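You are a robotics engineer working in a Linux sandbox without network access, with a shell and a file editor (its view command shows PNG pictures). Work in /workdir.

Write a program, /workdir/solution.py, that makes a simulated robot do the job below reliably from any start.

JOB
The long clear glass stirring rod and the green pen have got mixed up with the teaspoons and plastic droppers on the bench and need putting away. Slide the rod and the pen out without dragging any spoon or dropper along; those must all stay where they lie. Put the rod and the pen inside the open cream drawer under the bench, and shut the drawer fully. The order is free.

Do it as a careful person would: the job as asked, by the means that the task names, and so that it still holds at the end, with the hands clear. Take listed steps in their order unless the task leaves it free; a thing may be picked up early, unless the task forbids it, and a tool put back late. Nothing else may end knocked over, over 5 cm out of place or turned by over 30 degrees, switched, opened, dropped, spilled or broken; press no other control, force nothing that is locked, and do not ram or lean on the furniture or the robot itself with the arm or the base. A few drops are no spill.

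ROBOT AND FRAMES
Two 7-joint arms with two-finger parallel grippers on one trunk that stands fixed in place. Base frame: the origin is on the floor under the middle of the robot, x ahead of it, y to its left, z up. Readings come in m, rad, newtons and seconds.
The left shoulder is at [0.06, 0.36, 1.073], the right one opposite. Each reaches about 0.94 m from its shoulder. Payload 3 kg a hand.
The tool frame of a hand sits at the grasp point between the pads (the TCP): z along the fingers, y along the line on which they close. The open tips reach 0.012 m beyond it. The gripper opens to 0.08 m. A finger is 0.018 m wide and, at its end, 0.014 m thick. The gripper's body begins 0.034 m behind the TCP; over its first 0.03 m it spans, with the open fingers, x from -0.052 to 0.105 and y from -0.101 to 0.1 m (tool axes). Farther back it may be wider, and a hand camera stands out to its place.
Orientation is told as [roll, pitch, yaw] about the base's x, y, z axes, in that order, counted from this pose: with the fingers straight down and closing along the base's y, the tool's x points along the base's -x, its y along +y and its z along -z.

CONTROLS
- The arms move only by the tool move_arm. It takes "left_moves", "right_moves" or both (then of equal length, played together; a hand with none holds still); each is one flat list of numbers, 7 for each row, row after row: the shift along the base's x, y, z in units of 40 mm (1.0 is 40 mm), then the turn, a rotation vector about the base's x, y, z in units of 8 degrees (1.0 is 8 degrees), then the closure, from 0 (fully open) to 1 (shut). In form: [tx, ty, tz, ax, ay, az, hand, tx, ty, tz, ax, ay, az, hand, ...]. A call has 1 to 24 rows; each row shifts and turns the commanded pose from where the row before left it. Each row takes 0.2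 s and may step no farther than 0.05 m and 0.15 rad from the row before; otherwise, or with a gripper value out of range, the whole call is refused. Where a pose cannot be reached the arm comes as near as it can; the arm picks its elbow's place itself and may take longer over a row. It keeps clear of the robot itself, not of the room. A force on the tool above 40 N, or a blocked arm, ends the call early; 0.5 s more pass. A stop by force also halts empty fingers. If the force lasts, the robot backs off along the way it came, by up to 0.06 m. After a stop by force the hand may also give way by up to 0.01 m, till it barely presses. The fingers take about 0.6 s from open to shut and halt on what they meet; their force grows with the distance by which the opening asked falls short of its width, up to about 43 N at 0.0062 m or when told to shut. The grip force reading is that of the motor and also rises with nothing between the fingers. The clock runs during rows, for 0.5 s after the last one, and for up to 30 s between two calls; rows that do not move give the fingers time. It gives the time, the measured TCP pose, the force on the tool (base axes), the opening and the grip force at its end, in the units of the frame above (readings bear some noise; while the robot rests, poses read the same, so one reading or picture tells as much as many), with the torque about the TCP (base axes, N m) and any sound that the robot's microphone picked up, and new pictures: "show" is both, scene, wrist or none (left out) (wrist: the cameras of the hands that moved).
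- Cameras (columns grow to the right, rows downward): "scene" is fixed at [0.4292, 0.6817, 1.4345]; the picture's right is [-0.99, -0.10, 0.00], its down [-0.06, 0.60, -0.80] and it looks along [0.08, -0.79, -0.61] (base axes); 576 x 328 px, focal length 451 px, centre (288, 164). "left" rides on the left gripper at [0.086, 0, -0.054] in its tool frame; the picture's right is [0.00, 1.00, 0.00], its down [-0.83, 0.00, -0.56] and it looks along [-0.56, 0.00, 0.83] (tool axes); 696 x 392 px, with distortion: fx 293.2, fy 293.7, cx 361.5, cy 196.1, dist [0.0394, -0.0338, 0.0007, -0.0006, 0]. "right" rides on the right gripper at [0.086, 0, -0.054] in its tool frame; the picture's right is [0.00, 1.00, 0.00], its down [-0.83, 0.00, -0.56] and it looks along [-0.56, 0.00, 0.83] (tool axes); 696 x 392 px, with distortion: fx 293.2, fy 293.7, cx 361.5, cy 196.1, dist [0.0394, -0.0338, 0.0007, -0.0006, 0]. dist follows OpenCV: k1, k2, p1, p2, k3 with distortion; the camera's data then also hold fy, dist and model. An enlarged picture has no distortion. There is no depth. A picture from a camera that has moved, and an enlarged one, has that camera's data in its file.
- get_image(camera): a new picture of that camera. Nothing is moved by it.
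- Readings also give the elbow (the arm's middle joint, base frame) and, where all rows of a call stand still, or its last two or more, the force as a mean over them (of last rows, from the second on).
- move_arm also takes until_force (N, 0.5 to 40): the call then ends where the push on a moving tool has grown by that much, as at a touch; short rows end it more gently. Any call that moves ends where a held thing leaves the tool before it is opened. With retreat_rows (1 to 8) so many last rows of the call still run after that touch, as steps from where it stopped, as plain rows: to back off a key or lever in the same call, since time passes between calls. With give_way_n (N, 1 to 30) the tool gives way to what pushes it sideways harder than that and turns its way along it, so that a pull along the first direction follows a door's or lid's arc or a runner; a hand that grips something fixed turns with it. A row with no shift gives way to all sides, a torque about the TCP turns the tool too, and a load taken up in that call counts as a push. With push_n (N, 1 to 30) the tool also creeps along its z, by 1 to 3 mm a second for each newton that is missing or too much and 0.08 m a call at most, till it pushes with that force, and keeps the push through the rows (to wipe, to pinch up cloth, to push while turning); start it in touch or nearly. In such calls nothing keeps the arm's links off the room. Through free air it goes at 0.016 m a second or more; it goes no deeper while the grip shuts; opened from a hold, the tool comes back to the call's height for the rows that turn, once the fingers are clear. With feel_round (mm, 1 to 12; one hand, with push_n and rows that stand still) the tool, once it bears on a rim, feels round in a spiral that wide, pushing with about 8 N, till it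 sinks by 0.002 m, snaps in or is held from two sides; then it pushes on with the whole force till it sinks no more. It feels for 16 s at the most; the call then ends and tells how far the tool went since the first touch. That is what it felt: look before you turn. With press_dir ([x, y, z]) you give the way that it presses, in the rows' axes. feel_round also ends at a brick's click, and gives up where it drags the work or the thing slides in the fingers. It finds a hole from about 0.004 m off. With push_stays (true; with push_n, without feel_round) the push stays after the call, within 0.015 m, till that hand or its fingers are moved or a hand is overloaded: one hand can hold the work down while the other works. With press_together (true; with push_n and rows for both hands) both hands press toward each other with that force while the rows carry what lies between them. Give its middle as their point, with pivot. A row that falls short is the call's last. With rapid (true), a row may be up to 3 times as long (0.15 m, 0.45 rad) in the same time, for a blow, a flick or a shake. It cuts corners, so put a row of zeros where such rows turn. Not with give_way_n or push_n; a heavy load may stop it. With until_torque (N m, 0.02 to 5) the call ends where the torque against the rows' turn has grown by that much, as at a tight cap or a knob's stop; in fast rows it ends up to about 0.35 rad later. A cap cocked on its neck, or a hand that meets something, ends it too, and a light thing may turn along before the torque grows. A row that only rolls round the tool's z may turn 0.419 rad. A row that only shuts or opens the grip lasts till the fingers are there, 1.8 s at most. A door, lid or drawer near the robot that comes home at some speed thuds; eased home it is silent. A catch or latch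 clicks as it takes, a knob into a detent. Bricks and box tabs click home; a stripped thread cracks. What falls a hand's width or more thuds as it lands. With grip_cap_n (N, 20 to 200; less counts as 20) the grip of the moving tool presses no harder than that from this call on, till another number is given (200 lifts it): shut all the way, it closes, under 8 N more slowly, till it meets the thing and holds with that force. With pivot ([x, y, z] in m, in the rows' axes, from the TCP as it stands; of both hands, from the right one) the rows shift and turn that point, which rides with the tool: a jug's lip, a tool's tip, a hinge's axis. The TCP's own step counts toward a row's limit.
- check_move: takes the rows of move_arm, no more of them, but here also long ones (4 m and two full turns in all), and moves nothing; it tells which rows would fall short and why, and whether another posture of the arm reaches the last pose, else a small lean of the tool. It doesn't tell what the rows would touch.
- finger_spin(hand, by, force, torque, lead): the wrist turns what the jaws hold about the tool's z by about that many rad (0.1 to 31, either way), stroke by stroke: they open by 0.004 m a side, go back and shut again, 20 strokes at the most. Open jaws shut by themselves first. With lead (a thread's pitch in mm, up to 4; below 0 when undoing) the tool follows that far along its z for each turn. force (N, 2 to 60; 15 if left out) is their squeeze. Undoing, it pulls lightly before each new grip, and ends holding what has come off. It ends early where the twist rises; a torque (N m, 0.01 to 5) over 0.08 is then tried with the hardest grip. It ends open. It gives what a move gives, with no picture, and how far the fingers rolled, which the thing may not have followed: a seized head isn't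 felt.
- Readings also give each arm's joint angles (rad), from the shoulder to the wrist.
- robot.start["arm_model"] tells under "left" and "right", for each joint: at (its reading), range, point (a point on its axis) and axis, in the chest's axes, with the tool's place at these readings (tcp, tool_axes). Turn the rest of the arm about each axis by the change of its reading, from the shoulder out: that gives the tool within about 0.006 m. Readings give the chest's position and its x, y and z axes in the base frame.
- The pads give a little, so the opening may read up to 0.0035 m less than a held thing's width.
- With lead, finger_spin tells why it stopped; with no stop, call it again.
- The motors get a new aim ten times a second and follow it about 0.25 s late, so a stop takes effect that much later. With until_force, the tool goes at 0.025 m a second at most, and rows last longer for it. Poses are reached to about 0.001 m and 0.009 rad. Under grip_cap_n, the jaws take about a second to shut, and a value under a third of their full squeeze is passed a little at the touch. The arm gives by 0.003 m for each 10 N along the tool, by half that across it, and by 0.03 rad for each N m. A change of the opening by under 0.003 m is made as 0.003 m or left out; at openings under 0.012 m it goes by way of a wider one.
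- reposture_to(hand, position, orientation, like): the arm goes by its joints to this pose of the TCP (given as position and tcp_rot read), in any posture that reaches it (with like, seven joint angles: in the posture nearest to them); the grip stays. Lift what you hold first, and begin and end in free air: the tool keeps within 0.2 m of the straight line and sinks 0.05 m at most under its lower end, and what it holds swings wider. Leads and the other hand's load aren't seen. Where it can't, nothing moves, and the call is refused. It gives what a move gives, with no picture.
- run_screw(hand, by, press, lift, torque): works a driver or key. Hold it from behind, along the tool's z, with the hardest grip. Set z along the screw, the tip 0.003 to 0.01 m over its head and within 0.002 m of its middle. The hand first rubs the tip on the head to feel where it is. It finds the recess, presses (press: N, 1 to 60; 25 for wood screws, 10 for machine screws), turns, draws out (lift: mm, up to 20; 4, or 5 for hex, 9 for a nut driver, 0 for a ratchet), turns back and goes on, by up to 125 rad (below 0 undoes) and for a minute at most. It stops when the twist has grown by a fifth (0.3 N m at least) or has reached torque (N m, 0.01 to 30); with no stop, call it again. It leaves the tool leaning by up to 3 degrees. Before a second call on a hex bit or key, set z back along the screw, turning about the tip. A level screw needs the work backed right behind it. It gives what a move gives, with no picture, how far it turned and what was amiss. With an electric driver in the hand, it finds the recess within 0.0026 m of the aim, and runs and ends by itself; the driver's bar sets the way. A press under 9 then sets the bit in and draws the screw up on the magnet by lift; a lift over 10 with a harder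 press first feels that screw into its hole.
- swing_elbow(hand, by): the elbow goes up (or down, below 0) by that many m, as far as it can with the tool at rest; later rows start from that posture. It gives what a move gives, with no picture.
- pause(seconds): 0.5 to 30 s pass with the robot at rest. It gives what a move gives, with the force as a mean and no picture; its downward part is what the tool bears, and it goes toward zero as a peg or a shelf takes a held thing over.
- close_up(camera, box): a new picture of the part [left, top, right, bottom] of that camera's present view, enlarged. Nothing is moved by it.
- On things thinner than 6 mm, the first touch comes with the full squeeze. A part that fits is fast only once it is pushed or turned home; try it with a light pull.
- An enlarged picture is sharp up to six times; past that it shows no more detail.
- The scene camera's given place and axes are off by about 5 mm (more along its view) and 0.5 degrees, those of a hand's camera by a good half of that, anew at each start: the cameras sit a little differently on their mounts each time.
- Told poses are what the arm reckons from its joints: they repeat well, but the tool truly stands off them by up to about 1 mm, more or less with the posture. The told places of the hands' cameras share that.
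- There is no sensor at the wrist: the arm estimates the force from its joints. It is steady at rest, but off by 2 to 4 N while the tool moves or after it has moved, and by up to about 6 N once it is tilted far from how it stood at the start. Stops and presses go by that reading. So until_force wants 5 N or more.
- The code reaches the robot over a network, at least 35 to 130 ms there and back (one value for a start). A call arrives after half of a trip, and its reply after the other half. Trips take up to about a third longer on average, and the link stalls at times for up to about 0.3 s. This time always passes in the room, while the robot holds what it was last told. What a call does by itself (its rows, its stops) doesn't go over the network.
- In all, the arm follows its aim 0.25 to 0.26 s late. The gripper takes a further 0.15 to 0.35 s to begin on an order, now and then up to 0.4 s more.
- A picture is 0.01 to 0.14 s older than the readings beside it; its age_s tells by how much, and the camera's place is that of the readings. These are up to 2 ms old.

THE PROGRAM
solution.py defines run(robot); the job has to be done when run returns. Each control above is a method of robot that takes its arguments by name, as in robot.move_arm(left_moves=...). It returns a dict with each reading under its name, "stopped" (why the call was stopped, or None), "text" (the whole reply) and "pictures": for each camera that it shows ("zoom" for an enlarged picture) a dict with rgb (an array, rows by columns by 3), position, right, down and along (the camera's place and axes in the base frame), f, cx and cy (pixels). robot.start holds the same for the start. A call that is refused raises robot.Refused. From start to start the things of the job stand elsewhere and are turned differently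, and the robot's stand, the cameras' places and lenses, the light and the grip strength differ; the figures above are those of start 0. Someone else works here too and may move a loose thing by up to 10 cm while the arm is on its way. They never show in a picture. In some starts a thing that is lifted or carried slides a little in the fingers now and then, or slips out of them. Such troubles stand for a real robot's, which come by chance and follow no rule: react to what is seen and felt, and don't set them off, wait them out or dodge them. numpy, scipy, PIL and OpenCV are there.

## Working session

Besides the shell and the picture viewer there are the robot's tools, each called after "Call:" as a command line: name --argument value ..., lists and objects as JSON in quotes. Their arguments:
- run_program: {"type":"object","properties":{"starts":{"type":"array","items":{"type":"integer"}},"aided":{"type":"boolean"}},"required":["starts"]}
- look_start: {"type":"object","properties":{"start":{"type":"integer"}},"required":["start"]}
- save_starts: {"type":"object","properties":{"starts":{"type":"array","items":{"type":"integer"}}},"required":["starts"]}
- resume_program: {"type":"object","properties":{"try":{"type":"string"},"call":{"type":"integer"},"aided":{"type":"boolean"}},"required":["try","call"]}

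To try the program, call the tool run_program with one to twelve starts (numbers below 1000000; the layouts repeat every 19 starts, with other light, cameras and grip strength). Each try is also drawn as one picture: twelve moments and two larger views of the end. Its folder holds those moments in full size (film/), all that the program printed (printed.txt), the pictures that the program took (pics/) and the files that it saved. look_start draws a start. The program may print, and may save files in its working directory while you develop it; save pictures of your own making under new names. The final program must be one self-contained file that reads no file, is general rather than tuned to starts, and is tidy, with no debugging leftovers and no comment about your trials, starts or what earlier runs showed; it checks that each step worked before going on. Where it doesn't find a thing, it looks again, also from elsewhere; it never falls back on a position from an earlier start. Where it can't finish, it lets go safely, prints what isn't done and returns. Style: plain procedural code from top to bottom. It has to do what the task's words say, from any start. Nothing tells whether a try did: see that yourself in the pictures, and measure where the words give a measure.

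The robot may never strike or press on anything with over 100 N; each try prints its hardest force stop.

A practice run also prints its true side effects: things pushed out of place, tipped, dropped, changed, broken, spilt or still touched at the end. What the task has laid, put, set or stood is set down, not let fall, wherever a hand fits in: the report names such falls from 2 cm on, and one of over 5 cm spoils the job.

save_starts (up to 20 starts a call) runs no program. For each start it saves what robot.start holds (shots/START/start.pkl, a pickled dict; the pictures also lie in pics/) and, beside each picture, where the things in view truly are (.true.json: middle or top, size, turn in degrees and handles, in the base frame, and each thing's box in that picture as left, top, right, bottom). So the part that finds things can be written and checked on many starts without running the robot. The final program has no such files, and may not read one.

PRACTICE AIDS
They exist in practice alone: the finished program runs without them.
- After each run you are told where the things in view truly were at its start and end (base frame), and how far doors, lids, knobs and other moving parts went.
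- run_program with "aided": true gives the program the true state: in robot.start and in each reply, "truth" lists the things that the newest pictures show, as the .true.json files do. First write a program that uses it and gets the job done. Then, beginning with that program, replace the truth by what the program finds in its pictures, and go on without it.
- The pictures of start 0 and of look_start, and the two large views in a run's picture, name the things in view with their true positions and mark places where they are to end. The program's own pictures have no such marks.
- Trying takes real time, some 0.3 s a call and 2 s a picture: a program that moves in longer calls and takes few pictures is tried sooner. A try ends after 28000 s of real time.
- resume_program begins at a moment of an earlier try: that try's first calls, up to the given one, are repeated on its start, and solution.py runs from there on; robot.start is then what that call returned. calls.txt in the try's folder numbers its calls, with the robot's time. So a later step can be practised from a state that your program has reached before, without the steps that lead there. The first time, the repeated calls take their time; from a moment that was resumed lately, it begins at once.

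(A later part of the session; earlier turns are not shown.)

```bash
cd /workdir/dev; ls; ls parts; cat parts/10_head.py parts/20_camera.py parts/30_bench.py
```

```text
a1.py
a2.py
a3.py
a4.py
a5.py
a6.py
a7.py
a8.py
base.py
build.py
calib_views.py
close.py
ed.py
exp.py
hough3.py
lg.sh
lib.py
m0.png
m1.png
m2.png
m3.png
m4.png
mont.py
moved.py
o1.txt
o2.txt
parts
parts_v1
r.png
rep.sh
sheet.py
sol.py
summ.py
t_bench.py
t_c.py
t_close.py
t_close2.py
t_floor.py
t_g.py
t_h.py
t_prof.py
t_ref.py
t_things.py
v2.py
v_clut.py
v_dr.py
v_fl.py
v_rod.py
views.pkl
10_head.py
20_camera.py
30_bench.py
40_things.py
50_room.py
60_move.py
70_pick.py
80_drawer.py
90_run.py
99_dev.py
"""Put the glass stirring rod and the green pen into the drawer and shut it.

Places are reckoned in the bench frame, which is found in the pictures: its
origin is on the floor under the bench's front edge, at the drawer's middle;
u runs into the bench, v to the left along the edge and z up.
"""
import itertools

import cv2
import numpy as np
from scipy.ndimage import binary_erosion, distance_transform_edt
from scipy.optimize import least_squares, minimize
from scipy.spatial.transform import Rotation

HANDS = ("left", "right")
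# A thing is gripped no farther than "grip" from its middle.
THINGS = {"pen": {"length": 0.142, "thick": 0.011, "grip": 0.04},
          "rod": {"length": 0.25, "thick": 0.007, "grip": 0.08}}

# The furniture, as boxes (u0, u1, v0, v1, z0, z1) in the bench frame.
BENCH_Z = 0.80
BENCH_TOP = (0.0, 0.75, -2.0, 2.0, 0.775, BENCH_Z)
ON_BENCH = [
    (0.16, 0.60, 0.06, 0.367, 0.81, 1.24),      # grey instrument
    (0.17, 0.60, 0.41, 0.80, 0.81, 1.29),       # cream instrument
    (0.13, 0.16, -0.22, -0.188, 0.80, 1.33),    # shelf posts
    (0.13, 0.16, 0.87, 0.90, 0.80, 1.33),
    (0.03, 0.09, -0.348, -0.288, 0.80, 1.16),   # leg of the stand
]
OVER_BENCH = [
    (0.132, 0.16, 0.083, 0.113, 0.845, 0.875),  # flow dial
    (0.134, 0.16, 0.208, 0.292, 0.874, 0.98),   # tube loops
    (0.14, 0.17, 0.55, 0.69, 0.874, 1.05),
    (0.125, 0.16, 0.29, 0.37, 1.07, 1.16),      # gauge
    (0.11, 0.70, -0.23, 0.91, 1.32, 2.0),       # shelf
    (0.02, 0.70, -1.2, -0.288, 0.80, 2.0),      # stand
]
UNDER_BENCH = (0.02, 0.70, -2.0, 2.0, 0.733, 0.775)

# The drawer. u is told for the shut drawer, whose front has its face at FRONT_U.
FRONT_U, FRONT_THICK, FRONT_TOP, FRONT_HALF = 0.03, 0.019, 0.722, 0.245
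INSIDE_U, INSIDE_HALF, FLOOR_Z, WALL_TOP = 0.058, 0.21, 0.5825, 0.694
STOCK_U = 0.33                                  # the boxes at its back begin here
HANDLE_U, HANDLE_Z, HANDLE_RADIUS = -0.003, 0.662, 0.005

# The robot, in its base frame and in the tool frame.
PLATE = (-0.20, 0.18, -0.49, 0.49, 0.69, 0.74)
SHOULDER = {"left": np.array([0.06, 0.36, 1.073]), "right": np.array([0.06, -0.36, 1.073])}
UPPER_ARM, FOREARM = 0.327, 0.393
FINGERS_DOWN = np.diag([-1.0, 1.0, -1.0])
TIP, FINGER_WIDE, FINGER_THICK = 0.012, 0.018, 0.014
PAD_CORNER = np.array([0.009, 0.0091, -0.0048])  # y counted from the pad's face
NO_LOAD = np.zeros((0, 4))

GRIP = 25                                       # N
HOVER_Z = BENCH_Z + 0.05
GRASP_Z = BENCH_Z + TIP + 0.001
ROOMY, AJAR, SHUT = 0.31, 0.105, 0.0045         # how far the drawer stands out
SURE_FIT = 0.45                                 # the least match of bench and pictures
SURVEY = (1.0, 0, -0.12)                        # height, yaw and pitch to look over the bench
VIEWPOINTS = [(-0.03, 0.13), (-0.03, 0.38), (-0.03, -0.08), (-0.1, 0.25), (-0.1, 0.02),
              (-0.03, 0.6), (-0.03, -0.2)]
DRAWER_VIEWPOINTS = [(-0.2, 0.05), (-0.15, -0.05), (-0.26, 0.0)]


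class Trouble(Exception):
    """A step could not be done."""


# ---------------------------------------------------------------- geometry

def turn_z(angle):
    return Rotation.from_euler("z", angle).as_matrix()


def project(picture, points):
    """Pixels of points, and whether they lie in the picture."""
    offset = np.asarray(points, float) - picture["position"]
    depth = offset @ picture["along"]
    x = offset @ picture["right"] / np.maximum(depth, 1e-3)
    y = offset @ picture["down"] / np.maximum(depth, 1e-3)
    r2 = np.minimum(x * x + y * y, 3.0)
    k1, k2, p1, p2, k3 = picture["dist"]
    gain = 1 + r2 * (k1 + r2 * (k2 + r2 * k3))
    column = picture["cx"] + picture["f"] * (x * gain + 2 * p1 * x * y + p2 * (r2 + 2 * x * x))
    row = picture["cy"] + picture["fy"] * (y * gain + p1 * (r2 + 2 * y * y) + 2 * p2 * x * y)
    height, width = picture["rgb"].shape[:2]
    seen = (depth > 0.01) & (r2 < 2.2)
    seen &= (column > 2) & (column < width - 2) & (row > 2) & (row < height - 2)
    return np.stack([column, row], -1), seen


def sample(image, pixels):
    """The image's values at pixels, which come as a 2-D array of (column, row)."""
    pixels = (pixels - 0.5).astype(np.float32)
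    return cv2.remap(image, pixels[..., 0], pixels[..., 1], cv2.INTER_LINEAR,
                     borderMode=cv2.BORDER_REPLICATE)


def hidden(picture, points, boxes, grow=0.0):
    """Whether one of the boxes stands between the camera and each point."""
    way = points - picture["position"]
    inverse = 1 / np.where(np.abs(way) < 1e-9, 1e-9, way)
    blocked = np.zeros(points.shape[:-1], bool)
    for box in boxes:
        low = (np.array(box[0::2]) - grow - picture["position"]) * inverse
        high = (np.array(box[1::2]) + grow - picture["position"]) * inverse
        enter = np.minimum(low, high).max(-1)
        leave = np.maximum(low, high).min(-1)
        blocked |= (enter < leave) & (leave > 0) & (enter < 1)
    return blocked


# ---------------------------------------------------------------- cameras

def told_pose(reply, hand):
    """The tool's place and axes in the base frame."""
    axes = Rotation.from_euler("xyz", reply[hand + "_tcp_rot"]).as_matrix() @ FINGERS_DOWN
    return np.array(reply[hand + "_position"]), axes


def read_picture(reply, hand, mount_error):
    """A hand's picture in the base frame, with the part that the fingers leave free."""
    picture = dict(reply["pictures"][hand])
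    place, axes = told_pose(reply, hand)
    picture["position"] = picture["position"] + axes @ mount_error
    picture.setdefault("fy", picture["f"])
    picture.setdefault("dist", np.zeros(5))
    picture["log"] = np.log(picture["rgb"].astype(np.float32).mean(2) + 15)
    covered = np.zeros(picture["log"].shape, np.uint8)
    outline = [(-0.002, 0.013), (0.016, 0.013), (0.017, -0.005), (0.029, -0.02),
               (0.03, -0.034), (-0.002, -0.034)]
    for side in (-1, 1):
        finger = [(x, side * (reply[hand + "_opening"] / 2 + y), z)
                  for x in (-0.012, 0.012) for y, z in outline]
        pixels = project(picture, place + np.array(finger) @ axes.T)[0]
        cv2.fillConvexPoly(covered, cv2.convexHull(pixels.astype(np.int32)), 1)
    picture["free"] = (1 - covered).astype(np.float32)
    return picture


def camera_mount_error(reply, hand):
    """How far the camera sits off its told place (tool axes), by the pads' corners."""
    picture = read_picture(reply, hand, np.zeros(3))
    place, axes = told_pose(reply, hand)
    straight, slanted = np.zeros((2, 141, 141), np.float32)
    cv2.line(straight, (70, 12), (70, 66), 1 / 55)
    cv2.line(slanted, (66, 74), (40, 100), 1 / 27)
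    outward, back = np.meshgrid(*[np.arange(-140, 141) * 0.0002] * 2)
    expected, found = [], []
    for side in (-1, 1):
        corner = (PAD_CORNER + [0, reply[hand + "_opening"] / 2, 0]) * [1, side, 1]
        patch = corner + np.stack([0 * back, side * outward, -back], -1)
        pixels = project(picture, place + patch @ axes.T)[0]
        down, across = np.gradient(cv2.GaussianBlur(sample(picture["log"], pixels), (0, 0), 2))
        fit = (np.maximum(cv2.matchTemplate(across, straight, cv2.TM_CCORR), 0)
               * np.maximum(cv2.matchTemplate(across + down, slanted, cv2.TM_CCORR), 0))
        row, column = np.unravel_index(fit.argmax(), fit.shape)
        expected.append(place + axes @ corner)
        found.append(pixels[row + 70, column + 70])
    fit = least_squares(lambda e: (project(picture, expected - axes @ e)[0] - found).ravel(),
                        np.zeros(3), x_scale=0.001)
    trusted = np.abs(fit.fun).max() < 3 and np.linalg.norm(fit.x) < 0.016
    return fit.x if trusted else np.zeros(3)


def in_frame(picture, frame):
    """The same picture with its camera told in the frame (x, y, yaw)."""
    axes = turn_z(frame[2])
    moved = {key: picture[key] @ axes for key in ("right", "down", "along")}
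    moved["position"] = (picture["position"] - [frame[0], frame[1], 0]) @ axes
    return {**picture, **moved}


def look_up(picture, image, points):
    """The image's values at points in space, and whether they are in free view."""
    pixels, seen = project(picture, points)
    return sample(image, pixels), seen & (sample(picture["free"], pixels) > 0.99)


def level_grid(us, vs, z):
    u, v = np.meshgrid(us, vs, indexing="ij")
    return np.stack([u, v, np.full_like(u, z)], -1)


# ---------------------------------------------------------------- finding the furniture

def find_bench_edge(pictures):
    """A frame on the line where the dark bench top begins."""
    best = (-np.inf, None)
    us, vs = np.arange(0.2, 1.0, 0.004), np.arange(-0.9, 0.9, 0.02)
    for yaw in np.radians(np.arange(-70, 70.1, 1.0)):
        score = np.zeros(len(us) - 6)
        for picture in pictures:
            turned = in_frame(picture, (0, 0, yaw))
            light, seen = look_up(turned, picture["log"], level_grid(us, vs, BENCH_TOP[4]))
            step = np.clip(light[:-6] - light[6:], -0.8, 0.8) + np.clip(
                light[2:-4] - light[4:-2], -0.8, 0.8)
            score += (step * (seen[:-6] & seen[6:])).sum(1)
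        if score.max() > best[0]:
            u = us[score.argmax() + 3]
            best = (score.max(), np.array([u * np.cos(yaw), u * np.sin(yaw), yaw]))
    return best[1]


def slide_frame(frame, v):
    return frame + [-v * np.sin(frame[2]), v * np.cos(frame[2]), 0]


def outline_match(pictures, frame):
    """How well the light furniture and the dark bench top lie where the frame puts them."""
    grid = level_grid(np.arange(0.02, 0.4, 0.012), np.arange(-0.3, 0.85, 0.008), BENCH_Z)
    lights, covers = [], []
    for picture in pictures:
        picture = in_frame(picture, frame)
        light, seen = look_up(picture, picture["log"], grid)
        if seen.sum() > 50:
            lights.append(light[seen] - np.percentile(light[seen], 20))
            covers.append(hidden(picture, grid[seen], ON_BENCH))
    if not lights or np.concatenate(covers).std() < 0.2:
        return 0.0
    return np.corrcoef(np.minimum(np.concatenate(lights), 0.8), np.concatenate(covers))[0, 1]


def edge_contrast(picture, image, points, to_light):
    """The summed step in brightness across edge points, toward their light side."""
    blocked = hidden(picture, points, ON_BENCH + [BENCH_TOP], grow=-0.003)
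    light, seen = look_up(picture, image, np.stack([points + to_light, points - to_light]))
    return ((light[0] - light[1]) * (seen.all(0) & ~blocked)).sum()


def refine_frame(pictures, frame):
    """Fit the frame to the bench's edge and to the outlines of what stands on it."""
    along, up = np.arange(-0.5, 0.8, 0.01), np.arange(0.82, 0.95, 0.004)
    edges = [((0.004, v, 0.775), (-1, 0, -1)) for v in along]
    edges += [((0.16, v, 0.81), (1, 0, 1)) for v in along if 0.07 < v < 0.36]
    edges += [((0.17, v, 0.81), (1, 0, 1)) for v in along if 0.42 < v < 0.79]
    for u, v, side in ((0.163, 0.061, 1), (0.163, 0.366, -1), (0.172, 0.411, 1),
                       (0.131, -0.22, 1), (0.159, -0.189, -1)):
        edges += [((u, v, z), (0, side, 0)) for z in up]
    points, to_light = np.array(edges).transpose(1, 0, 2)
    for blur, reach in ((3.0, 0.004), (1.0, 0.001)):
        images = [cv2.GaussianBlur(picture["log"], (0, 0), blur) for picture in pictures]

        def misfit(trial):
            return -sum(edge_contrast(in_frame(picture, trial), image, points, to_light * reach)
                        for picture, image in zip(pictures, images))

        simplex = frame + np.vstack([np.zeros(3), np.diag([1, 1, 2]) * 2 * reach])
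        frame = minimize(misfit, frame, method="Nelder-Mead",
                         options={"initial_simplex": simplex, "xatol": 1e-4, "fatol": 0.1}).x
    return frame


def fit_bench(pictures):
    """The bench frame (x, y, yaw) that the pictures show, and how well it fits (0 to 1)."""
    edge = find_bench_edge(pictures)
    frames = [slide_frame(edge, v) for v in np.arange(-0.7, 0.7, 0.008)]
    frame = refine_frame(pictures, max(frames, key=lambda f: outline_match(pictures, f)))
    return frame, outline_match(pictures, frame)


def find_drawer(picture):
    """How far the drawer stands out, by its dark handle and the light top of its front."""
    outs = np.arange(-0.02, 0.42, 0.001)

    def light(u, vs, z):
        grid = level_grid(u - outs, vs, z)
        values, seen = look_up(picture, picture["log"], grid)
        return np.where(seen & ~hidden(picture, grid, [BENCH_TOP, UNDER_BENCH]), values, np.nan)

    def dark_bar(vs):
        beside = np.minimum(*[light(HANDLE_U + off, vs, HANDLE_Z) for off in (-0.012, 0.012)])
        bar = sum(light(HANDLE_U + off, vs, HANDLE_Z) for off in (-0.003, 0, 0.003)) / 3
        return np.nan_to_num(beside - bar).clip(0, 1).mean(1)

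    vs = np.arange(-0.2, 0.2, 0.005)
    rim = [light(FRONT_U + FRONT_THICK + off, vs, FRONT_TOP) for off in (-0.004, 0.004)]
    score = (dark_bar(vs[np.abs(vs) < 0.05]) - dark_bar(vs[np.abs(vs) > 0.1])
             + np.nan_to_num(rim[0] - rim[1]).clip(-0.2, 0.2).mean(1))
    note("drawer", outs[score.argmax()].round(3), score.max().round(2), score[np.abs(outs - outs[score.argmax()]) > 0.02].max().round(2)) #DEV
    return outs[score.argmax()] if score.max() > 0.3 else None
```

```bash
cd /workdir/dev; cat parts/40_things.py parts/50_room.py
```

```text
# ---------------------------------------------------------------- finding the things
# A found thing is a dict: middle (u, v), angle (0 along the bench's edge), whole.

FINE_ANGLES = np.radians(np.arange(-4, 4.1, 0.25))


def lengthwise(angle):
    return np.array([-np.sin(angle), np.cos(angle)])


def crosswise(angle):
    return np.array([np.cos(angle), np.sin(angle)])


def top_view(picture, area, z, boxes):
    """The area (u0, u1, v0, v1) at height z as seen from above, 1 mm to a pixel."""
    grid = level_grid(np.arange(*area[:2], 0.001), np.arange(*area[2:], 0.001), z)
    rgb, seen = look_up(picture, picture["rgb"].astype(np.float32), grid)
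    seen[seen] = ~hidden(picture, grid[seen], boxes, grow=0.003)
    if seen.sum() < 2000:
        return None
    left, top, width, height = cv2.boundingRect(seen.astype(np.uint8))
    crop = np.s_[top:top + height, left:left + width]
    rgb, seen = rgb[crop], seen[crop]
    light = np.log(rgb.mean(2) + 15)
    nearest = distance_transform_edt(~seen, return_distances=False, return_indices=True)
    filled = np.clip((light[tuple(nearest)] - 2.6) * 80, 0, 255).astype(np.uint8)
    ground = cv2.medianBlur(filled, 51) / np.float32(80) + 2.6
    excess = (light - ground) * seen
    solid = cv2.morphologyEx((excess > 0.62).astype(np.uint8), cv2.MORPH_OPEN,
                             np.ones((5, 5), np.uint8))
    solid = cv2.dilate(solid, np.ones((11, 11), np.uint8)).astype(np.float32)
    return {"picture": picture, "z": z, "places": grid[crop][..., :2], "seen": seen,
            "rgb": rgb, "light": light, "excess": excess, "solid": solid}


def bench_view(picture):
    """The bench top from above, without the light stripe that runs all along its edge."""
    view = top_view(picture, (0.003, 0.4, -0.4, 0.85), BENCH_Z + 0.004, ON_BENCH + OVER_BENCH)
    if view is not None:
        for row in np.flatnonzero((view["places"][:, 0, 0] < 0.03) & (view["seen"].sum(1) > 380)):
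            view["light"][row] -= np.percentile(view["excess"][row, view["seen"][row]], 35)
    return view


def strip(view, image, middle, angle, across, along):
    """The view's image on a turned grid about middle: a row for each step across."""
    origin = (middle + across[0] * crosswise(angle) + along[0] * lengthwise(angle)
              - view["places"][0, 0])
    matrix = np.c_[(along[1] - along[0]) * lengthwise(angle),
                   (across[1] - across[0]) * crosswise(angle), origin][::-1] * 1000
    return cv2.warpAffine(image, matrix, (len(along), len(across)),
                          flags=cv2.INTER_LINEAR | cv2.WARP_INVERSE_MAP)


def find_barrel(view):
    """The middle, angle and length of the pen's green barrel."""
    red, green, blue = cv2.GaussianBlur(view["rgb"], (0, 0), 1.0).transpose(2, 0, 1)
    greenness = (green - np.maximum(red, blue)) / (green + 15)
    mask = (greenness > np.median(greenness[view["seen"]]) + 0.11) & view["seen"]
    mask = cv2.morphologyEx(mask.astype(np.uint8), cv2.MORPH_CLOSE, np.ones((9, 9), np.uint8))
    count, labels, stats, _ = cv2.connectedComponentsWithStats(mask)
    for label in sorted(range(1, count), key=lambda k: -stats[k, cv2.CC_STAT_AREA]):
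        places = view["places"][labels == label]
        if len(places) < 250:
            break
        way = np.linalg.svd(places - places.mean(0), full_matrices=False)[2][0]
        angle = (np.arctan2(-way[0], way[1]) + np.pi / 2) % np.pi - np.pi / 2
        along = (places - places.mean(0)) @ lengthwise(angle)
        length = np.ptp(along)
        if 0.045 < length < 0.115 and len(places) * 1e-6 / length < 0.02:
            middle = places.mean(0) + (along.min() + along.max()) / 2 * lengthwise(angle)
            return middle, angle, length
    return None


def find_pen(view, near=None):
    """The pen, by its barrel and by the side on which its bright tip lies."""
    barrel = find_barrel(view)
    if barrel is None:
        return None
    middle, angle, length = barrel
    grid = np.arange(-0.005, 0.0051, 0.001), np.arange(-0.09, 0.0901, 0.001)
    bright = strip(view, view["excess"], middle, angle, *grid).max(0)
    seen = strip(view, view["seen"].astype(np.float32), middle, angle, *grid).mean()
    toward = near["tip"] @ lengthwise(angle) if near else bright[-20:].sum() - bright[:20].sum()
    tip = np.copysign(1, toward) * lengthwise(angle)
    return {"middle": middle + 0.021 * tip, "angle": angle, "tip": tip,
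            "whole": length > 0.078 and (near is not None or seen > 0.98)}


def band_votes(view, middle, angle, across, along):
    """Where a band of the rod's width is lighter than both its sides, and where that shows."""
    seen = view["seen"].astype(np.float32)
    weight = cv2.blur(strip(view, seen, middle, angle, across, along), (5, 3))
    light = cv2.blur(strip(view, view["light"] * seen, middle, angle, across, along), (5, 3))
    light = np.where(weight > 0.6, light / np.maximum(weight, 0.6), np.nan)
    inner = np.minimum(np.roll(light, 2, 0), np.roll(light, -2, 0))
    contrast = inner - np.fmax(np.roll(light, 8, 0), np.roll(light, -8, 0))
    votes = np.nan_to_num(np.tanh(contrast / 0.2) - 0.4)
    votes[strip(view, view["solid"], middle, angle, across, along) > 0.5] = -0.6
    return votes, ~np.isnan(contrast)


def glint_votes(view, middle, angle, across, along):
    """Where a band of the rod's width holds the fine light lines that glass shows close by."""
    places = middle + across[:, None, None] * crosswise(angle) + along[:, None] * lengthwise(angle)
    points = np.dstack([places, np.full(places.shape[:2], view["z"])])
    light, seen = look_up(view["picture"], view["picture"]["log"], points)
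    seen &= places[..., 0] > 0.002
    light = cv2.blur(light, (9, 1))
    lines = [cv2.morphologyEx(light, cv2.MORPH_TOPHAT, np.ones((n, 1), np.uint8)) for n in (9, 21)]
    band = cv2.blur(np.minimum(lines, 0.12).mean(0) * seen, (5, 15))
    shows = cv2.blur(seen.astype(np.float32), (5, 15)) > 0.7
    grain = np.median(band[shows]) if shows.any() else 0
    return (np.tanh((band - grain) / 0.06) - 0.3) * shows, shows


def crease_votes(view, middle, angle, across, along):
    """Where fine lines run over a light, plain floor, which is all that glass shows there."""
    plain = view["seen"] & (cv2.erode(view["excess"], np.ones((13, 13), np.uint8)) > -0.15)
    shows = strip(view, plain.astype(np.float32), middle, angle, across, along) > 0.99
    shows = binary_erosion(shows, np.ones((15, 1)))
    light = strip(view, cv2.GaussianBlur(view["light"], (0, 0), 0.8), middle, angle, across, along)
    light = cv2.blur(light, (5, 1))
    bend = 2 * light - np.roll(light, 2, 0) - np.roll(light, -2, 0)
    crease = cv2.blur(np.abs(bend - cv2.blur(bend, (1, 7))), (1, 5))
    grain = np.median(crease[shows]) if shows.any() else 0
    return np.tanh((crease - grain) / (2 * grain + 0.01)) * shows, shows


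def best_band(view, voter, middle, angles, across, along):
    """The straight band of the rod's length that gets the most votes."""
    size = round(THINGS["rod"]["length"] / (along[1] - along[0]))
    best = {"score": -np.inf}
    for angle in angles:
        votes, shows = voter(view, middle, angle, across, along)
        score = cv2.blur(votes.astype(np.float32), (size, 1), borderType=cv2.BORDER_CONSTANT)
        row, column = np.unravel_index(score.argmax(), score.shape)
        if score[row, column] > best["score"]:
            share = shows[row, max(0, column - size // 2):column + size // 2].sum() / size
            place = middle + across[row] * crosswise(angle) + along[column] * lengthwise(angle)
            best = {"middle": place, "angle": angle, "whole": share > 0.9,
                    "score": score[row, column]}
    return best


def best_band_anywhere(view, voter):
    """The best band in the whole view, at any angle."""
    corners = view["places"][0, 0], view["places"][-1, -1]
    half = np.linalg.norm(corners[1] - corners[0]) / 2 + 0.02
    band = best_band(view, voter, np.mean(corners, 0), np.radians(np.arange(-90, 90, 1.5)),
                     np.arange(-half, half, 0.001), np.arange(-half, half, 0.004))
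    return best_band(view, voter, band["middle"], band["angle"] + FINE_ANGLES,
                     np.arange(-0.02, 0.02, 0.001), np.arange(-0.25, 0.25, 0.002))


def find_rod(view, near=None):
    """The rod: anywhere in a view from afar, or in a close view near where it was seen."""
    if near:
        rod = best_band(view, glint_votes, near["middle"], near["angle"] + FINE_ANGLES,
                        np.arange(-0.018, 0.018, 0.0005), np.arange(-0.25, 0.25, 0.001))
    else:
        rod = best_band_anywhere(view, band_votes)
    note("rod", rod) #DEV
    return rod if rod["score"] > (0.18 if near else 0.25) else None


def find_thing(view, name, near=None):
    if view is None:
        return None
    return find_rod(view, near) if name == "rod" else find_pen(view, near)


def gap_to_rectangle(places, middle, angle, length, width):
    """The distance of each place from a turned rectangle."""
    offset = (places - middle) @ np.c_[lengthwise(angle), crosswise(angle)]
    return np.linalg.norm(np.maximum(np.abs(offset) - [length / 2, width / 2], 0), axis=1)


def least_gap(clutter, middle, angle, length, width):
    return gap_to_rectangle(clutter, middle, angle, length, width).min(initial=1)


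def find_clutter(view, name, thing):
    """The places (u, v) on the bench that the outlines of all the other things take up."""
    light = cv2.GaussianBlur(np.where(view["seen"], view["light"], 5), (0, 0), 0.8)
    sharp = light - cv2.erode(light, np.ones((9, 9), np.uint8)) > 0.3
    mask = (sharp & (view["excess"] > 0.2)).astype(np.uint8)
    mask = cv2.morphologyEx(mask, cv2.MORPH_OPEN, np.ones((2, 2), np.uint8))
    mask &= cv2.erode(view["seen"].astype(np.uint8), np.ones((5, 5), np.uint8))
    places = view["places"][::2, ::2][mask[::2, ::2] > 0]
    length = THINGS[name]["length"] + 0.01
    own = gap_to_rectangle(places, thing["middle"], thing["angle"], length, 0)
    places = places[(own > 0.013) & (places[:, 0] > 0.008)]
    # What stands higher than the view's plane shows farther from the camera than it is.
    camera = view["picture"]["position"]
    nearer = (camera[:2] - places) * 0.006 / (camera[2] - view["z"])
    return np.vstack([places, places + nearer])


# ---------------------------------------------------------------- room for the arm
# A pose is (u, v, z, yaw, pitch). At yaw 0 the fingers close along the bench's edge
# and the camera faces the bench; below pitch 0 the fingers point toward the bench.

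def pose_axes(pose):
    return Rotation.from_euler("yz", [pose[4], pose[3]]).as_matrix() @ FINGERS_DOWN


def to_base(job, points):
    return points @ turn_z(job["frame"][2]).T + [*job["frame"][:2], 0]


def to_bench(job, points):
    return (points - [*job["frame"][:2], 0]) @ turn_z(job["frame"][2])


def changed(pose, **parts):
    pose = np.array(pose, float)
    for name, value in parts.items():
        pose[("u", "v", "z", "yaw", "pitch").index(name)] = value
    return pose


def subdivide(poses, step, turn):
    """The poses after the first, with more between them so that no step is too long."""
    fine = []
    for a, b in zip(poses, poses[1:]):
        count = max(np.linalg.norm(b[:3] - a[:3]) / step, np.linalg.norm(b[3:] - a[3:]) / turn)
        fine += list(np.linspace(a, b, max(1, int(np.ceil(count))) + 1)[1:])
    return fine


def box_balls(box, radius, spacing):
    """Balls (x, y, z, radius) that line a box from inside."""
    ticks = [np.linspace(a + radius, b - radius, 2 + int((b - a - 2 * radius) / spacing))
             for a, b in zip(box[0::2], box[1::2])]
    points = np.stack(np.meshgrid(*ticks), -1).reshape(-1, 3)
    outer = ((points == points.min(0)) | (points == points.max(0))).any(1)
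    return np.c_[points[outer], np.full(outer.sum(), radius)]


HAND_BALLS = np.vstack([
    box_balls((-0.032, 0.032, -0.101, 0.101, -0.10, -0.034), 0.008, 0.018),  # body
    box_balls((-0.052, -0.03, -0.02, 0.02, -0.075, -0.034), 0.004, 0.018),   # its back
    box_balls((0.065, 0.112, -0.023, 0.023, -0.088, -0.036), 0.008, 0.018),  # camera
    box_balls((-0.035, 0.035, -0.088, 0.088, -0.16, -0.10), 0.02, 0.025),    # flange
    [(0, 0, z, 0.048) for z in np.arange(-0.25, -0.11, 0.02)],               # wrist
])


def wrist_place(job, hand, pose):
    """The point where the forearm ends, and the shoulder, in the bench frame."""
    shoulder, pointing = to_bench(job, SHOULDER[hand]), pose_axes(pose)[:, 2]
    top = pose[:3] - 0.207 * pointing
    back = shoulder + [0, 0, 0.3] - top
    back -= (back @ pointing) * pointing
    return top + 0.088 * back / np.linalg.norm(back), shoulder


def strain(job, hand, pose):
    """0 for an easy pose; 1 and more where the arm or its wrist nears a limit."""
    wrist, shoulder = wrist_place(job, hand, pose)
    way = wrist - shoulder
    stretch, heading = np.linalg.norm(way), np.arctan2(way[1], way[0])
    roll = (pose[3] - heading) * (1 if hand == "left" else -1)
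    at_wrist = (stretch ** 2 + FOREARM ** 2 - UPPER_ARM ** 2) / (2 * stretch * FOREARM)
    slope = np.arcsin(-way[2] / stretch) + np.arccos(np.clip(at_wrist, -1, 1))
    bend = 1.36 - slope + pose[4] * np.cos(pose[3] - heading)
    return max(0, (stretch - 0.62) / 0.085, (0.33 - stretch) / 0.08,
               (roll - 1.4) / 0.5, (-3.0 - roll) / 0.5, (-0.15 - bend) / 0.4)


def drawer_boxes(out):
    """The parts of the drawer when it stands out by that much."""
    front = FRONT_U - out
    return [(front, front + FRONT_THICK, -FRONT_HALF, FRONT_HALF, 0.55, FRONT_TOP),
            (front, INSIDE_U - out, -INSIDE_HALF, INSIDE_HALF, 0.55, WALL_TOP),
            (front, 0.5, INSIDE_HALF, INSIDE_HALF + 0.014, 0.55, WALL_TOP),
            (front, 0.5, -INSIDE_HALF - 0.014, -INSIDE_HALF, 0.55, WALL_TOP),
            (STOCK_U - out, 0.5, -INSIDE_HALF, INSIDE_HALF, 0.55, 0.645)]


def gap_to_boxes(balls, boxes):
    boxes = np.array(boxes)
    outside = np.maximum(boxes[:, 0::2] - balls[:, None, :3], balls[:, None, :3] - boxes[:, 1::2])
    distance = np.linalg.norm(np.maximum(outside, 0), axis=2) + np.minimum(outside.max(2), 0)
    return (distance.min(1) - balls[:, 3]).min()


def clearance(job, hand, poses, out=None):
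    """The least gap between the furniture and the forearm, the hand or its load at these poses."""
    boxes = ON_BENCH + OVER_BENCH + [BENCH_TOP, UNDER_BENCH]
    boxes = boxes + drawer_boxes(job["drawer_out"] if out is None else out)
    carried = np.vstack([HAND_BALLS, job["load"]])
    least = np.inf
    for pose in poses:
        wrist, shoulder = wrist_place(job, hand, pose)
        forearm = shoulder + [0, 0, 0.3] - wrist
        forearm /= np.linalg.norm(forearm)
        inward = np.cross([0, 0, 1], forearm) * (1 if hand == "left" else -1)
        arm = [(*(wrist + along * forearm + aside * inward), 0.057)
               for along in (0, 0.08, 0.16) for aside in (0, 0.07)]
        tool = np.c_[pose[:3] + carried[:, :3] @ pose_axes(pose).T, carried[:, 3]]
        balls = np.vstack([tool, arm])
        in_base = np.c_[to_base(job, balls[:, :3]), balls[:, 3]]
        least = min(least, gap_to_boxes(balls, boxes), gap_to_boxes(in_base, [PLATE]))
    return least
```

```bash
cd /workdir/dev; cat parts/60_move.py parts/70_pick.py
```

```text
# ---------------------------------------------------------------- moving

def bench_pose(job, hand, place, axes):
    """A tool's pose in the bench frame, with its yaw counted the way the wrist has turned."""
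    axes = turn_z(job["frame"][2]).T @ axes
    yaw = np.arctan2(-axes[0, 1], axes[1, 1])
    yaw += 2 * np.pi * np.round((job["yaw"][hand] - yaw) / (2 * np.pi))
    return np.array([*to_bench(job, place), yaw, np.arctan2(axes[2, 0], -axes[2, 2])])


def present_pose(job, hand):
    return bench_pose(job, hand, *told_pose(job["now"], hand))


def aimed_pose(job, hand):
    return bench_pose(job, hand, *job["aim"][hand])


def base_pose(job, pose):
    return to_base(job, pose[:3]), turn_z(job["frame"][2]) @ pose_axes(pose)


def rows_for(job, hand, poses):
    """One row for each pose, counted from the pose that the hand was last told."""
    place, axes = job["aim"][hand]
    rows = []
    for next_place, next_axes in (base_pose(job, pose) for pose in poses):
        turn = Rotation.from_matrix(next_axes @ axes.T).as_rotvec(degrees=True)
        rows.append([*(next_place - place) / 0.04, *turn / 8, closure(job["opening"][hand])])
        place, axes = next_place, next_axes
    return np.array(rows)


def closure(opening):
    return np.clip(1 - opening / 0.08, 0, 1)


def play(job, hand, rows, **options):
    """Run the rows, in as many calls as it takes; tell why they were stopped, if so."""
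    for first in range(0, len(rows), 24):
        flat = rows[first:first + 24].ravel().tolist()
        job["now"] = job["robot"].move_arm(**{hand + "_moves": flat}, **options)
        job["yaw"][hand] = present_pose(job, hand)[3]
        if job["now"]["stopped"]:
            job["aim"][hand] = told_pose(job["now"], hand)
            return job["now"]["stopped"]
    return None


def move(job, hand, poses, step=0.04, **options):
    """Go through the poses; tell why the move was stopped, if so."""
    fine = subdivide([aimed_pose(job, hand), *poses], step, 0.12)
    rows = rows_for(job, hand, fine + fine[-1:])
    job["aim"][hand] = base_pose(job, fine[-1])
    return play(job, hand, rows, **options)


def arrive(job, hand, poses, step=0.04):
    """Go through the poses in free air, and check that the hand got there."""
    for way, leeway in ((poses, 0.004), (poses[-1:], 0.008)):
        stopped = move(job, hand, way, step)
        miss = present_pose(job, hand) - poses[-1]
        if stopped or np.linalg.norm(miss[:3]) > 0.004 or np.abs(miss[3:]).max() > 0.025: note("MISS", stopped, miss, present_pose(job, hand), job["now"][hand + "_joint angles"], job["now"][hand + "_opening"], [l for l in job["now"]["text"].split("\n") if not l.startswith(("left", "right", "chest", "time"))]) #DEV
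        if not stopped and np.linalg.norm(miss[:3]) < leeway and np.abs(miss[3:]).max() < 0.05:
            return
        job["aim"][hand] = told_pose(job["now"], hand)
        if stopped or np.linalg.norm(miss[:3]) > 0.025:
            break
    raise Trouble(f"the {hand} hand did not get where it was sent ({stopped or 'out of reach'})")


def set_fingers(job, hand, opening, by=0.08):
    """Open or shut the fingers; they close by no more than that much for each row."""
    widths = np.arange(job["now"][hand + "_opening"] - by, max(opening, 0.015), -by)
    rows = np.zeros((len(widths) + 4, 7))
    rows[:, 6] = closure(np.r_[widths, [opening] * 4])
    job["opening"][hand] = opening
    play(job, hand, rows, grip_cap_n=GRIP)


def in_reach(job, hand, poses):
    """Whether the robot says that the hand can go through the poses."""
    rows = rows_for(job, hand, subdivide([aimed_pose(job, hand), *poses], 1.0, 1.5))
    reply = job["robot"].check_move(**{hand + "_moves": rows.ravel().tolist()})
    return "fall short" not in reply["text"]


def route(job, hand, start, goal):
    """Poses that lead from start to goal clear of the furniture, or None."""
    def way_out(pose, height):
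        raised = changed(pose, z=max(pose[2], BENCH_Z + 0.04))
        back = changed(raised, u=min(pose[0], -0.03))
        return [raised, back, changed(back, z=max(raised[2], height), pitch=0)]

    needed = min(0.02, clearance(job, hand, [start, goal]) - 0.002)
    ways = [[goal]] if min(start[2], goal[2]) > BENCH_Z + 0.035 else []
    ways += [way_out(start, height) + way_out(goal, height)[::-1] + [goal]
             for height in (0.87, 0.95)]
    for way in ways:
        if clearance(job, hand, subdivide([start, *way], 0.015, 0.12)) >= needed:
            return way
    return None


def travel(job, hand, goal):
    way = route(job, hand, present_pose(job, hand), goal)
    if way is None:
        raise Trouble(f"the {hand} hand has no clear way")
    arrive(job, hand, way)


def withdraw(job, hand):
    """Bring the hand up into free air, backing out from under the bench if need be."""
    start = present_pose(job, hand)
    lifted = start + [0, 0, 0.01, 0, 0]
    backs = (0, 0.03, 0.06, 0.1) if start[2] < BENCH_Z else (0,)
    shifted = [changed(lifted, u=start[0] - back) for back in backs]
    ways = [[pose, changed(pose, z=max(pose[2], HOVER_Z))] for pose in shifted]
    way = max(ways, key=lambda way: min(0.012, clearance(job, hand, subdivide(way, 0.02, 1))))
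    move(job, hand, [lifted, *way], 0.02)


def park(job, hand):
    """Bring the hand to rest beside the robot, clear of the work."""
    place = to_bench(job, SHOULDER[hand] * [0, 1.25, 0] + [0.33, 0, 1.05])
    goal = np.array([*place, -job["frame"][2], 0])
    if np.linalg.norm(present_pose(job, hand) - goal) > 0.03:
        travel(job, hand, goal)


def send_hand(job, hand, poses, opening):
    """Bring the hand to the first pose if it can go through them all; tell whether it can."""
    way = route(job, hand, present_pose(job, hand), poses[0])
    if way is None or max(strain(job, hand, pose) for pose in poses) > 1:
        return False
    park(job, HANDS[1 - HANDS.index(hand)])
    if not in_reach(job, hand, [*way, *poses[1:]]):
        return False
    job["hand"], job["opening"][hand] = hand, opening
    arrive(job, hand, way)
    return True


def send_handiest(job, poses, opening):
    """Send the hand that has the least trouble with the poses; tell whether one can go."""
    def trouble(hand):
        return max(strain(job, hand, pose) for pose in poses) + 0.4 * (hand != job["hand"])

    return any(send_hand(job, hand, poses, opening) for hand in sorted(HANDS, key=trouble))


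def take_picture(job, hand):
    """A new picture of the hand's camera, in the base frame."""
    reply = {**job["now"], "pictures": job["robot"].get_image(camera=hand)["pictures"]} #FINAL
    got = job["robot"].get_image(camera=hand); reply = {**job["now"], "pictures": got["pictures"]}; record(job, hand, reply, got) #DEV
    return read_picture(reply, hand, job["mount_error"][hand])


def look(job):
    """A new picture of the working hand's camera, in the bench frame."""
    return in_frame(take_picture(job, job["hand"]), job["frame"])


def go_to_look(job, pose):
    """Bring an open hand to that pose; tell whether one gets there."""
    pose = np.array(pose, float)
    return clearance(job, job["hand"], [pose]) > 0.015 and send_handiest(job, [pose], 0.08)


def locate_bench(job):
    """Find the bench frame, from farther back if need be, and refine it from close by."""
    pictures = [read_picture(job["now"], hand, job["mount_error"][hand]) for hand in HANDS]
    job["frame"], quality = fit_bench(pictures)
    for _ in range(2):
        if quality < SURE_FIT:
            back = [-1, 0, 0.5, 0, 0, 0, 0] * 2
            job["now"] = job["robot"].move_arm(left_moves=back, right_moves=back)
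            pictures = [take_picture(job, hand) for hand in HANDS]
            job["frame"], quality = fit_bench(pictures)
    note("frame", job["frame"], quality) #DEV
    if quality < SURE_FIT:
        raise Trouble("the bench is not to be seen")
    job["aim"] = {hand: told_pose(job["now"], hand) for hand in HANDS}
    job["yaw"] = {hand: -job["frame"][2] for hand in HANDS}
    if go_to_look(job, (*VIEWPOINTS[0], *SURVEY)):
        job["frame"] = refine_frame([*pictures, take_picture(job, job["hand"])], job["frame"])
    note("frame", job["frame"]) #DEV


# ---------------------------------------------------------------- taking a thing from the bench
# A grasp is a dict: hand, pose, opening, and how far the thing's middle lies along the tool's x.

def search_bench(job, name):
    """Look over the bench till the thing shows; give it and the clutter round it, or None."""
    def survey(u, v):
        view = bench_view(look(job)) if go_to_look(job, (u, v, *SURVEY)) else None
        return view, find_thing(view, name)

    for u, v in VIEWPOINTS:
        view, thing = survey(u, v)
        if thing and (not thing["whole"] or abs(thing["middle"][1] - v) > 0.13):
            closer = survey(u, thing["middle"][1])
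            view, thing = closer if closer[0] is not None else (view, thing)
        if thing:
            return thing, find_clutter(view, name, thing)
    return None


def gap_middle(job):
    """The u midway between the drawer's front and the bench."""
    return (FRONT_U + FRONT_THICK - job["drawer_out"]) / 2


def drawer_pose(job, name, hand, side, middle, z):
    """Where the hand goes down into the drawer."""
    v = 0.7 * side * middle if name == "rod" else 0.06 * (1 if hand == "left" else -1)
    return np.array([gap_middle(job), v, z, side * np.pi / 2, 0])


def rate_grasp(job, name, thing, clutter, hand, side, along, aside):
    """The grasp that far along the thing and that far toward the bench's edge, with its cost."""
    size, angle = THINGS[name], thing["angle"]
    place = thing["middle"] + along * lengthwise(angle) - aside * crosswise(angle)
    pose = np.array([*place, GRASP_Z, angle + side * np.pi / 2, 0])
    span = size["thick"] + 2 * aside
    gap = least_gap(clutter, place, angle, FINGER_WIDE + 0.002, span + 2 * FINGER_THICK)
    drawn = thing["middle"] - aside / 2 * crosswise(angle)
    if aside:
        gap = min(gap, 2 * least_gap(clutter, drawn, angle, size["length"], aside))
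    set_down = drawer_pose(job, name, hand, side, along * side, FLOOR_Z + TIP)
    effort = max(strain(job, hand, pose), strain(job, hand, set_down))
    if gap < 0.002 or effort > 1 or (aside and min(place[0], drawn[0] - aside / 2) < 0.015):
        return None
    room = clearance(job, hand, [changed(pose, z=z) for z in (GRASP_Z, HOVER_Z - 0.02, HOVER_Z)])
    if room < 0.004:
        return None
    cost = ((max(0, 0.02 - room) / 0.008) ** 2 + (max(0, 0.022 - gap) / 0.005) ** 2
            + (along / 0.05) ** 2 + (aside / 0.02) ** 2 + 2 * effort ** 2
            + 0.2 * ((side > 0) == (hand == "left")) + 0.5 * (hand != job["hand"]))
    opening = min(0.08, span + np.clip(gap, 0.006, 0.016))
    return {"name": name, "hand": hand, "side": side, "pose": pose, "opening": opening,
            "room": room, "gap": gap, "aside": aside, #DEV
            "middle": along * side, "cost": cost}


def rank_grasps(job, name, thing, clutter, hands=HANDS, sides=(-1, 1)):
    """The grasps that keep clear of the furniture and the clutter, the best first."""
    reach = THINGS[name]["grip"]
    choices = itertools.product(hands, sides, np.linspace(-reach, reach, 13),
                                (0, 0.007, 0.014, 0.021, 0.028, 0.032))
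    grasps = [rate_grasp(job, name, thing, clutter, *choice) for choice in choices]
    return sorted(filter(None, grasps), key=lambda grasp: grasp["cost"])


def hover_over(job, name, thing, clutter):
    """Bring an open hand over the best grasp that the robot can reach."""
    grasps = rank_grasps(job, name, thing, clutter)
    for grasp in sorted(grasps[:40], key=lambda grasp: grasp["hand"] != grasps[0]["hand"]):
        if send_hand(job, grasp["hand"], [changed(grasp["pose"], z=HOVER_Z), grasp["pose"]], 0.08):
            note("plan", grasp) #DEV
            return grasp
    raise Trouble(f"no hand gets at the {name}")


def lies_within(thing, other, across, along, turn):
    """Whether two sightings differ by less than that."""
    shift = other["middle"] - thing["middle"]
    return (abs(shift @ crosswise(thing["angle"])) < across
            and abs(shift @ lengthwise(thing["angle"])) < along
            and abs(np.sin(other["angle"] - thing["angle"])) < turn)


def line_up(job, name, thing, clutter, grasp, sure):
    """Set the hand right from close by, till two looks agree on where the thing lies.

    If the place is sure, it stands even where the close look is unclear.
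    """
    hand, before = grasp["hand"], None
    for _ in range(5):
        seen = find_thing(bench_view(look(job)), name, thing)
        note("line", name, seen) #DEV
        if seen is None or not lies_within(thing, seen, 0.01, 0.035, 0.1):
            break
        if before and lies_within(before, seen, 0.002, 0.03, 0.025):
            return grasp
        angle = seen["angle"] + np.pi * np.round((thing["angle"] - seen["angle"]) / np.pi)
        unsure = 0 if seen["whole"] else (thing["middle"] - seen["middle"]) @ lengthwise(angle)
        before = seen
        fresh = {"middle": seen["middle"] + unsure * lengthwise(angle), "angle": angle}
        grasps = rank_grasps(job, name, fresh, clutter, [hand], [grasp["side"]])
        if not grasps:
            break
        here = present_pose(job, hand)[:2]
        grasp = min(grasps, key=lambda g: g["cost"] + 40 * np.linalg.norm(g["pose"][:2] - here))
        travel(job, hand, changed(grasp["pose"], z=HOVER_Z))
    if not sure:
        raise Trouble(f"the {name} no longer lies where it was seen")
    return grasp


def touch_down(job, hand, pose, level):
    """Lower the hand till it touches, and tell how high over the level its tips then are."""
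    arrive(job, hand, [changed(pose, z=level + TIP + 0.02)], 0.025)
    move(job, hand, [changed(pose, z=level + TIP - 0.007)], 0.0015, until_force=6)
    note("touch", job["now"]["stopped"], present_pose(job, hand), job["now"][hand + "_ft_force"]) #DEV
    return present_pose(job, hand)[2] - TIP - level


def holds(job, hand, name):
    return -0.0045 < job["now"][hand + "_opening"] - THINGS[name]["thick"] < 0.003


def take_hold(job, name, grasp):
    """Set the fingertips on the bench on both sides of the thing and close them on it."""
    hand = grasp["hand"]
    set_fingers(job, hand, grasp["opening"])
    height = touch_down(job, hand, grasp["pose"], BENCH_Z)
    if abs(height) > 0.003:
        raise Trouble(f"the fingers did not come down on the bench beside the {name}")
    grasp["pose"][2] = BENCH_Z + TIP + height + 0.0008
    arrive(job, hand, [grasp["pose"]])
    set_fingers(job, hand, 0, by=0.006)
    note("grip", job["now"][hand + "_opening"], job["now"][hand + "_grasp_force"], present_pose(job, hand)) #DEV
    if not holds(job, hand, name):
        raise Trouble(f"the fingers did not close on the {name}")
    half = THINGS[name]["length"] / 2
    job["load"] = np.array([(grasp["middle"] + x, 0, 0.008, 0.005)
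                            for x in np.linspace(-half, half, 21)])


def carry(job, hand, name, poses, step):
    """Go through the poses, and check that the thing is still in the fingers."""
    arrive(job, hand, poses, step)
    if not holds(job, hand, name):
        raise Trouble(f"the {name} has slipped out of the fingers")


def slide_out(job, name, grasp, clutter):
    """Slide the thing clear, toward the bench's edge or else lengthwise, and lift it."""
    hand, pose = grasp["hand"], grasp["pose"]
    size, angle = THINGS[name], pose[3] - grasp["side"] * np.pi / 2
    middle = pose[:2] + grasp["middle"] * pose_axes(pose)[:2, 0]
    span = size["thick"] + 2 * FINGER_THICK

    def room(shift):
        gap = min(least_gap(clutter, middle + shift, angle, size["length"], size["thick"]),
                  least_gap(clutter, pose[:2] + shift, angle, FINGER_WIDE, span))
        lifted = np.array([*pose[:2] + shift, HOVER_Z - 0.01, *pose[3:]])
        to_edge = min(pose[0], middle[0]) + shift[0] - 0.006
        return np.array([gap, clearance(job, hand, [lifted]), to_edge])

    def free_way(direction, most):
        shifts = np.outer(np.arange(0.005, most + 0.001, 0.005), direction)
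        free = itertools.takewhile(lambda shift: (room(shift) >= needed).all(), shifts)
        return [np.zeros(2), *free][-1]

    needed = np.minimum(room(np.zeros(2)) - 0.001, 0.012)
    inward = -np.copysign(1, middle[1]) * lengthwise(angle)
    ways = [free_way([-1, 0], 0.15), free_way(inward, 0.025), free_way(-inward, 0.02)]
    shift = ways[0] if ways[0][0] < -0.012 else max(ways, key=np.linalg.norm)
    note("slide", shift, needed) #DEV
    grasp["pose"] = pose + [*shift, 0, 0, 0]
    carry(job, hand, name, [grasp["pose"]], 0.008)
    carry(job, hand, name, [changed(grasp["pose"], z=HOVER_Z - 0.005)], 0.012)
```

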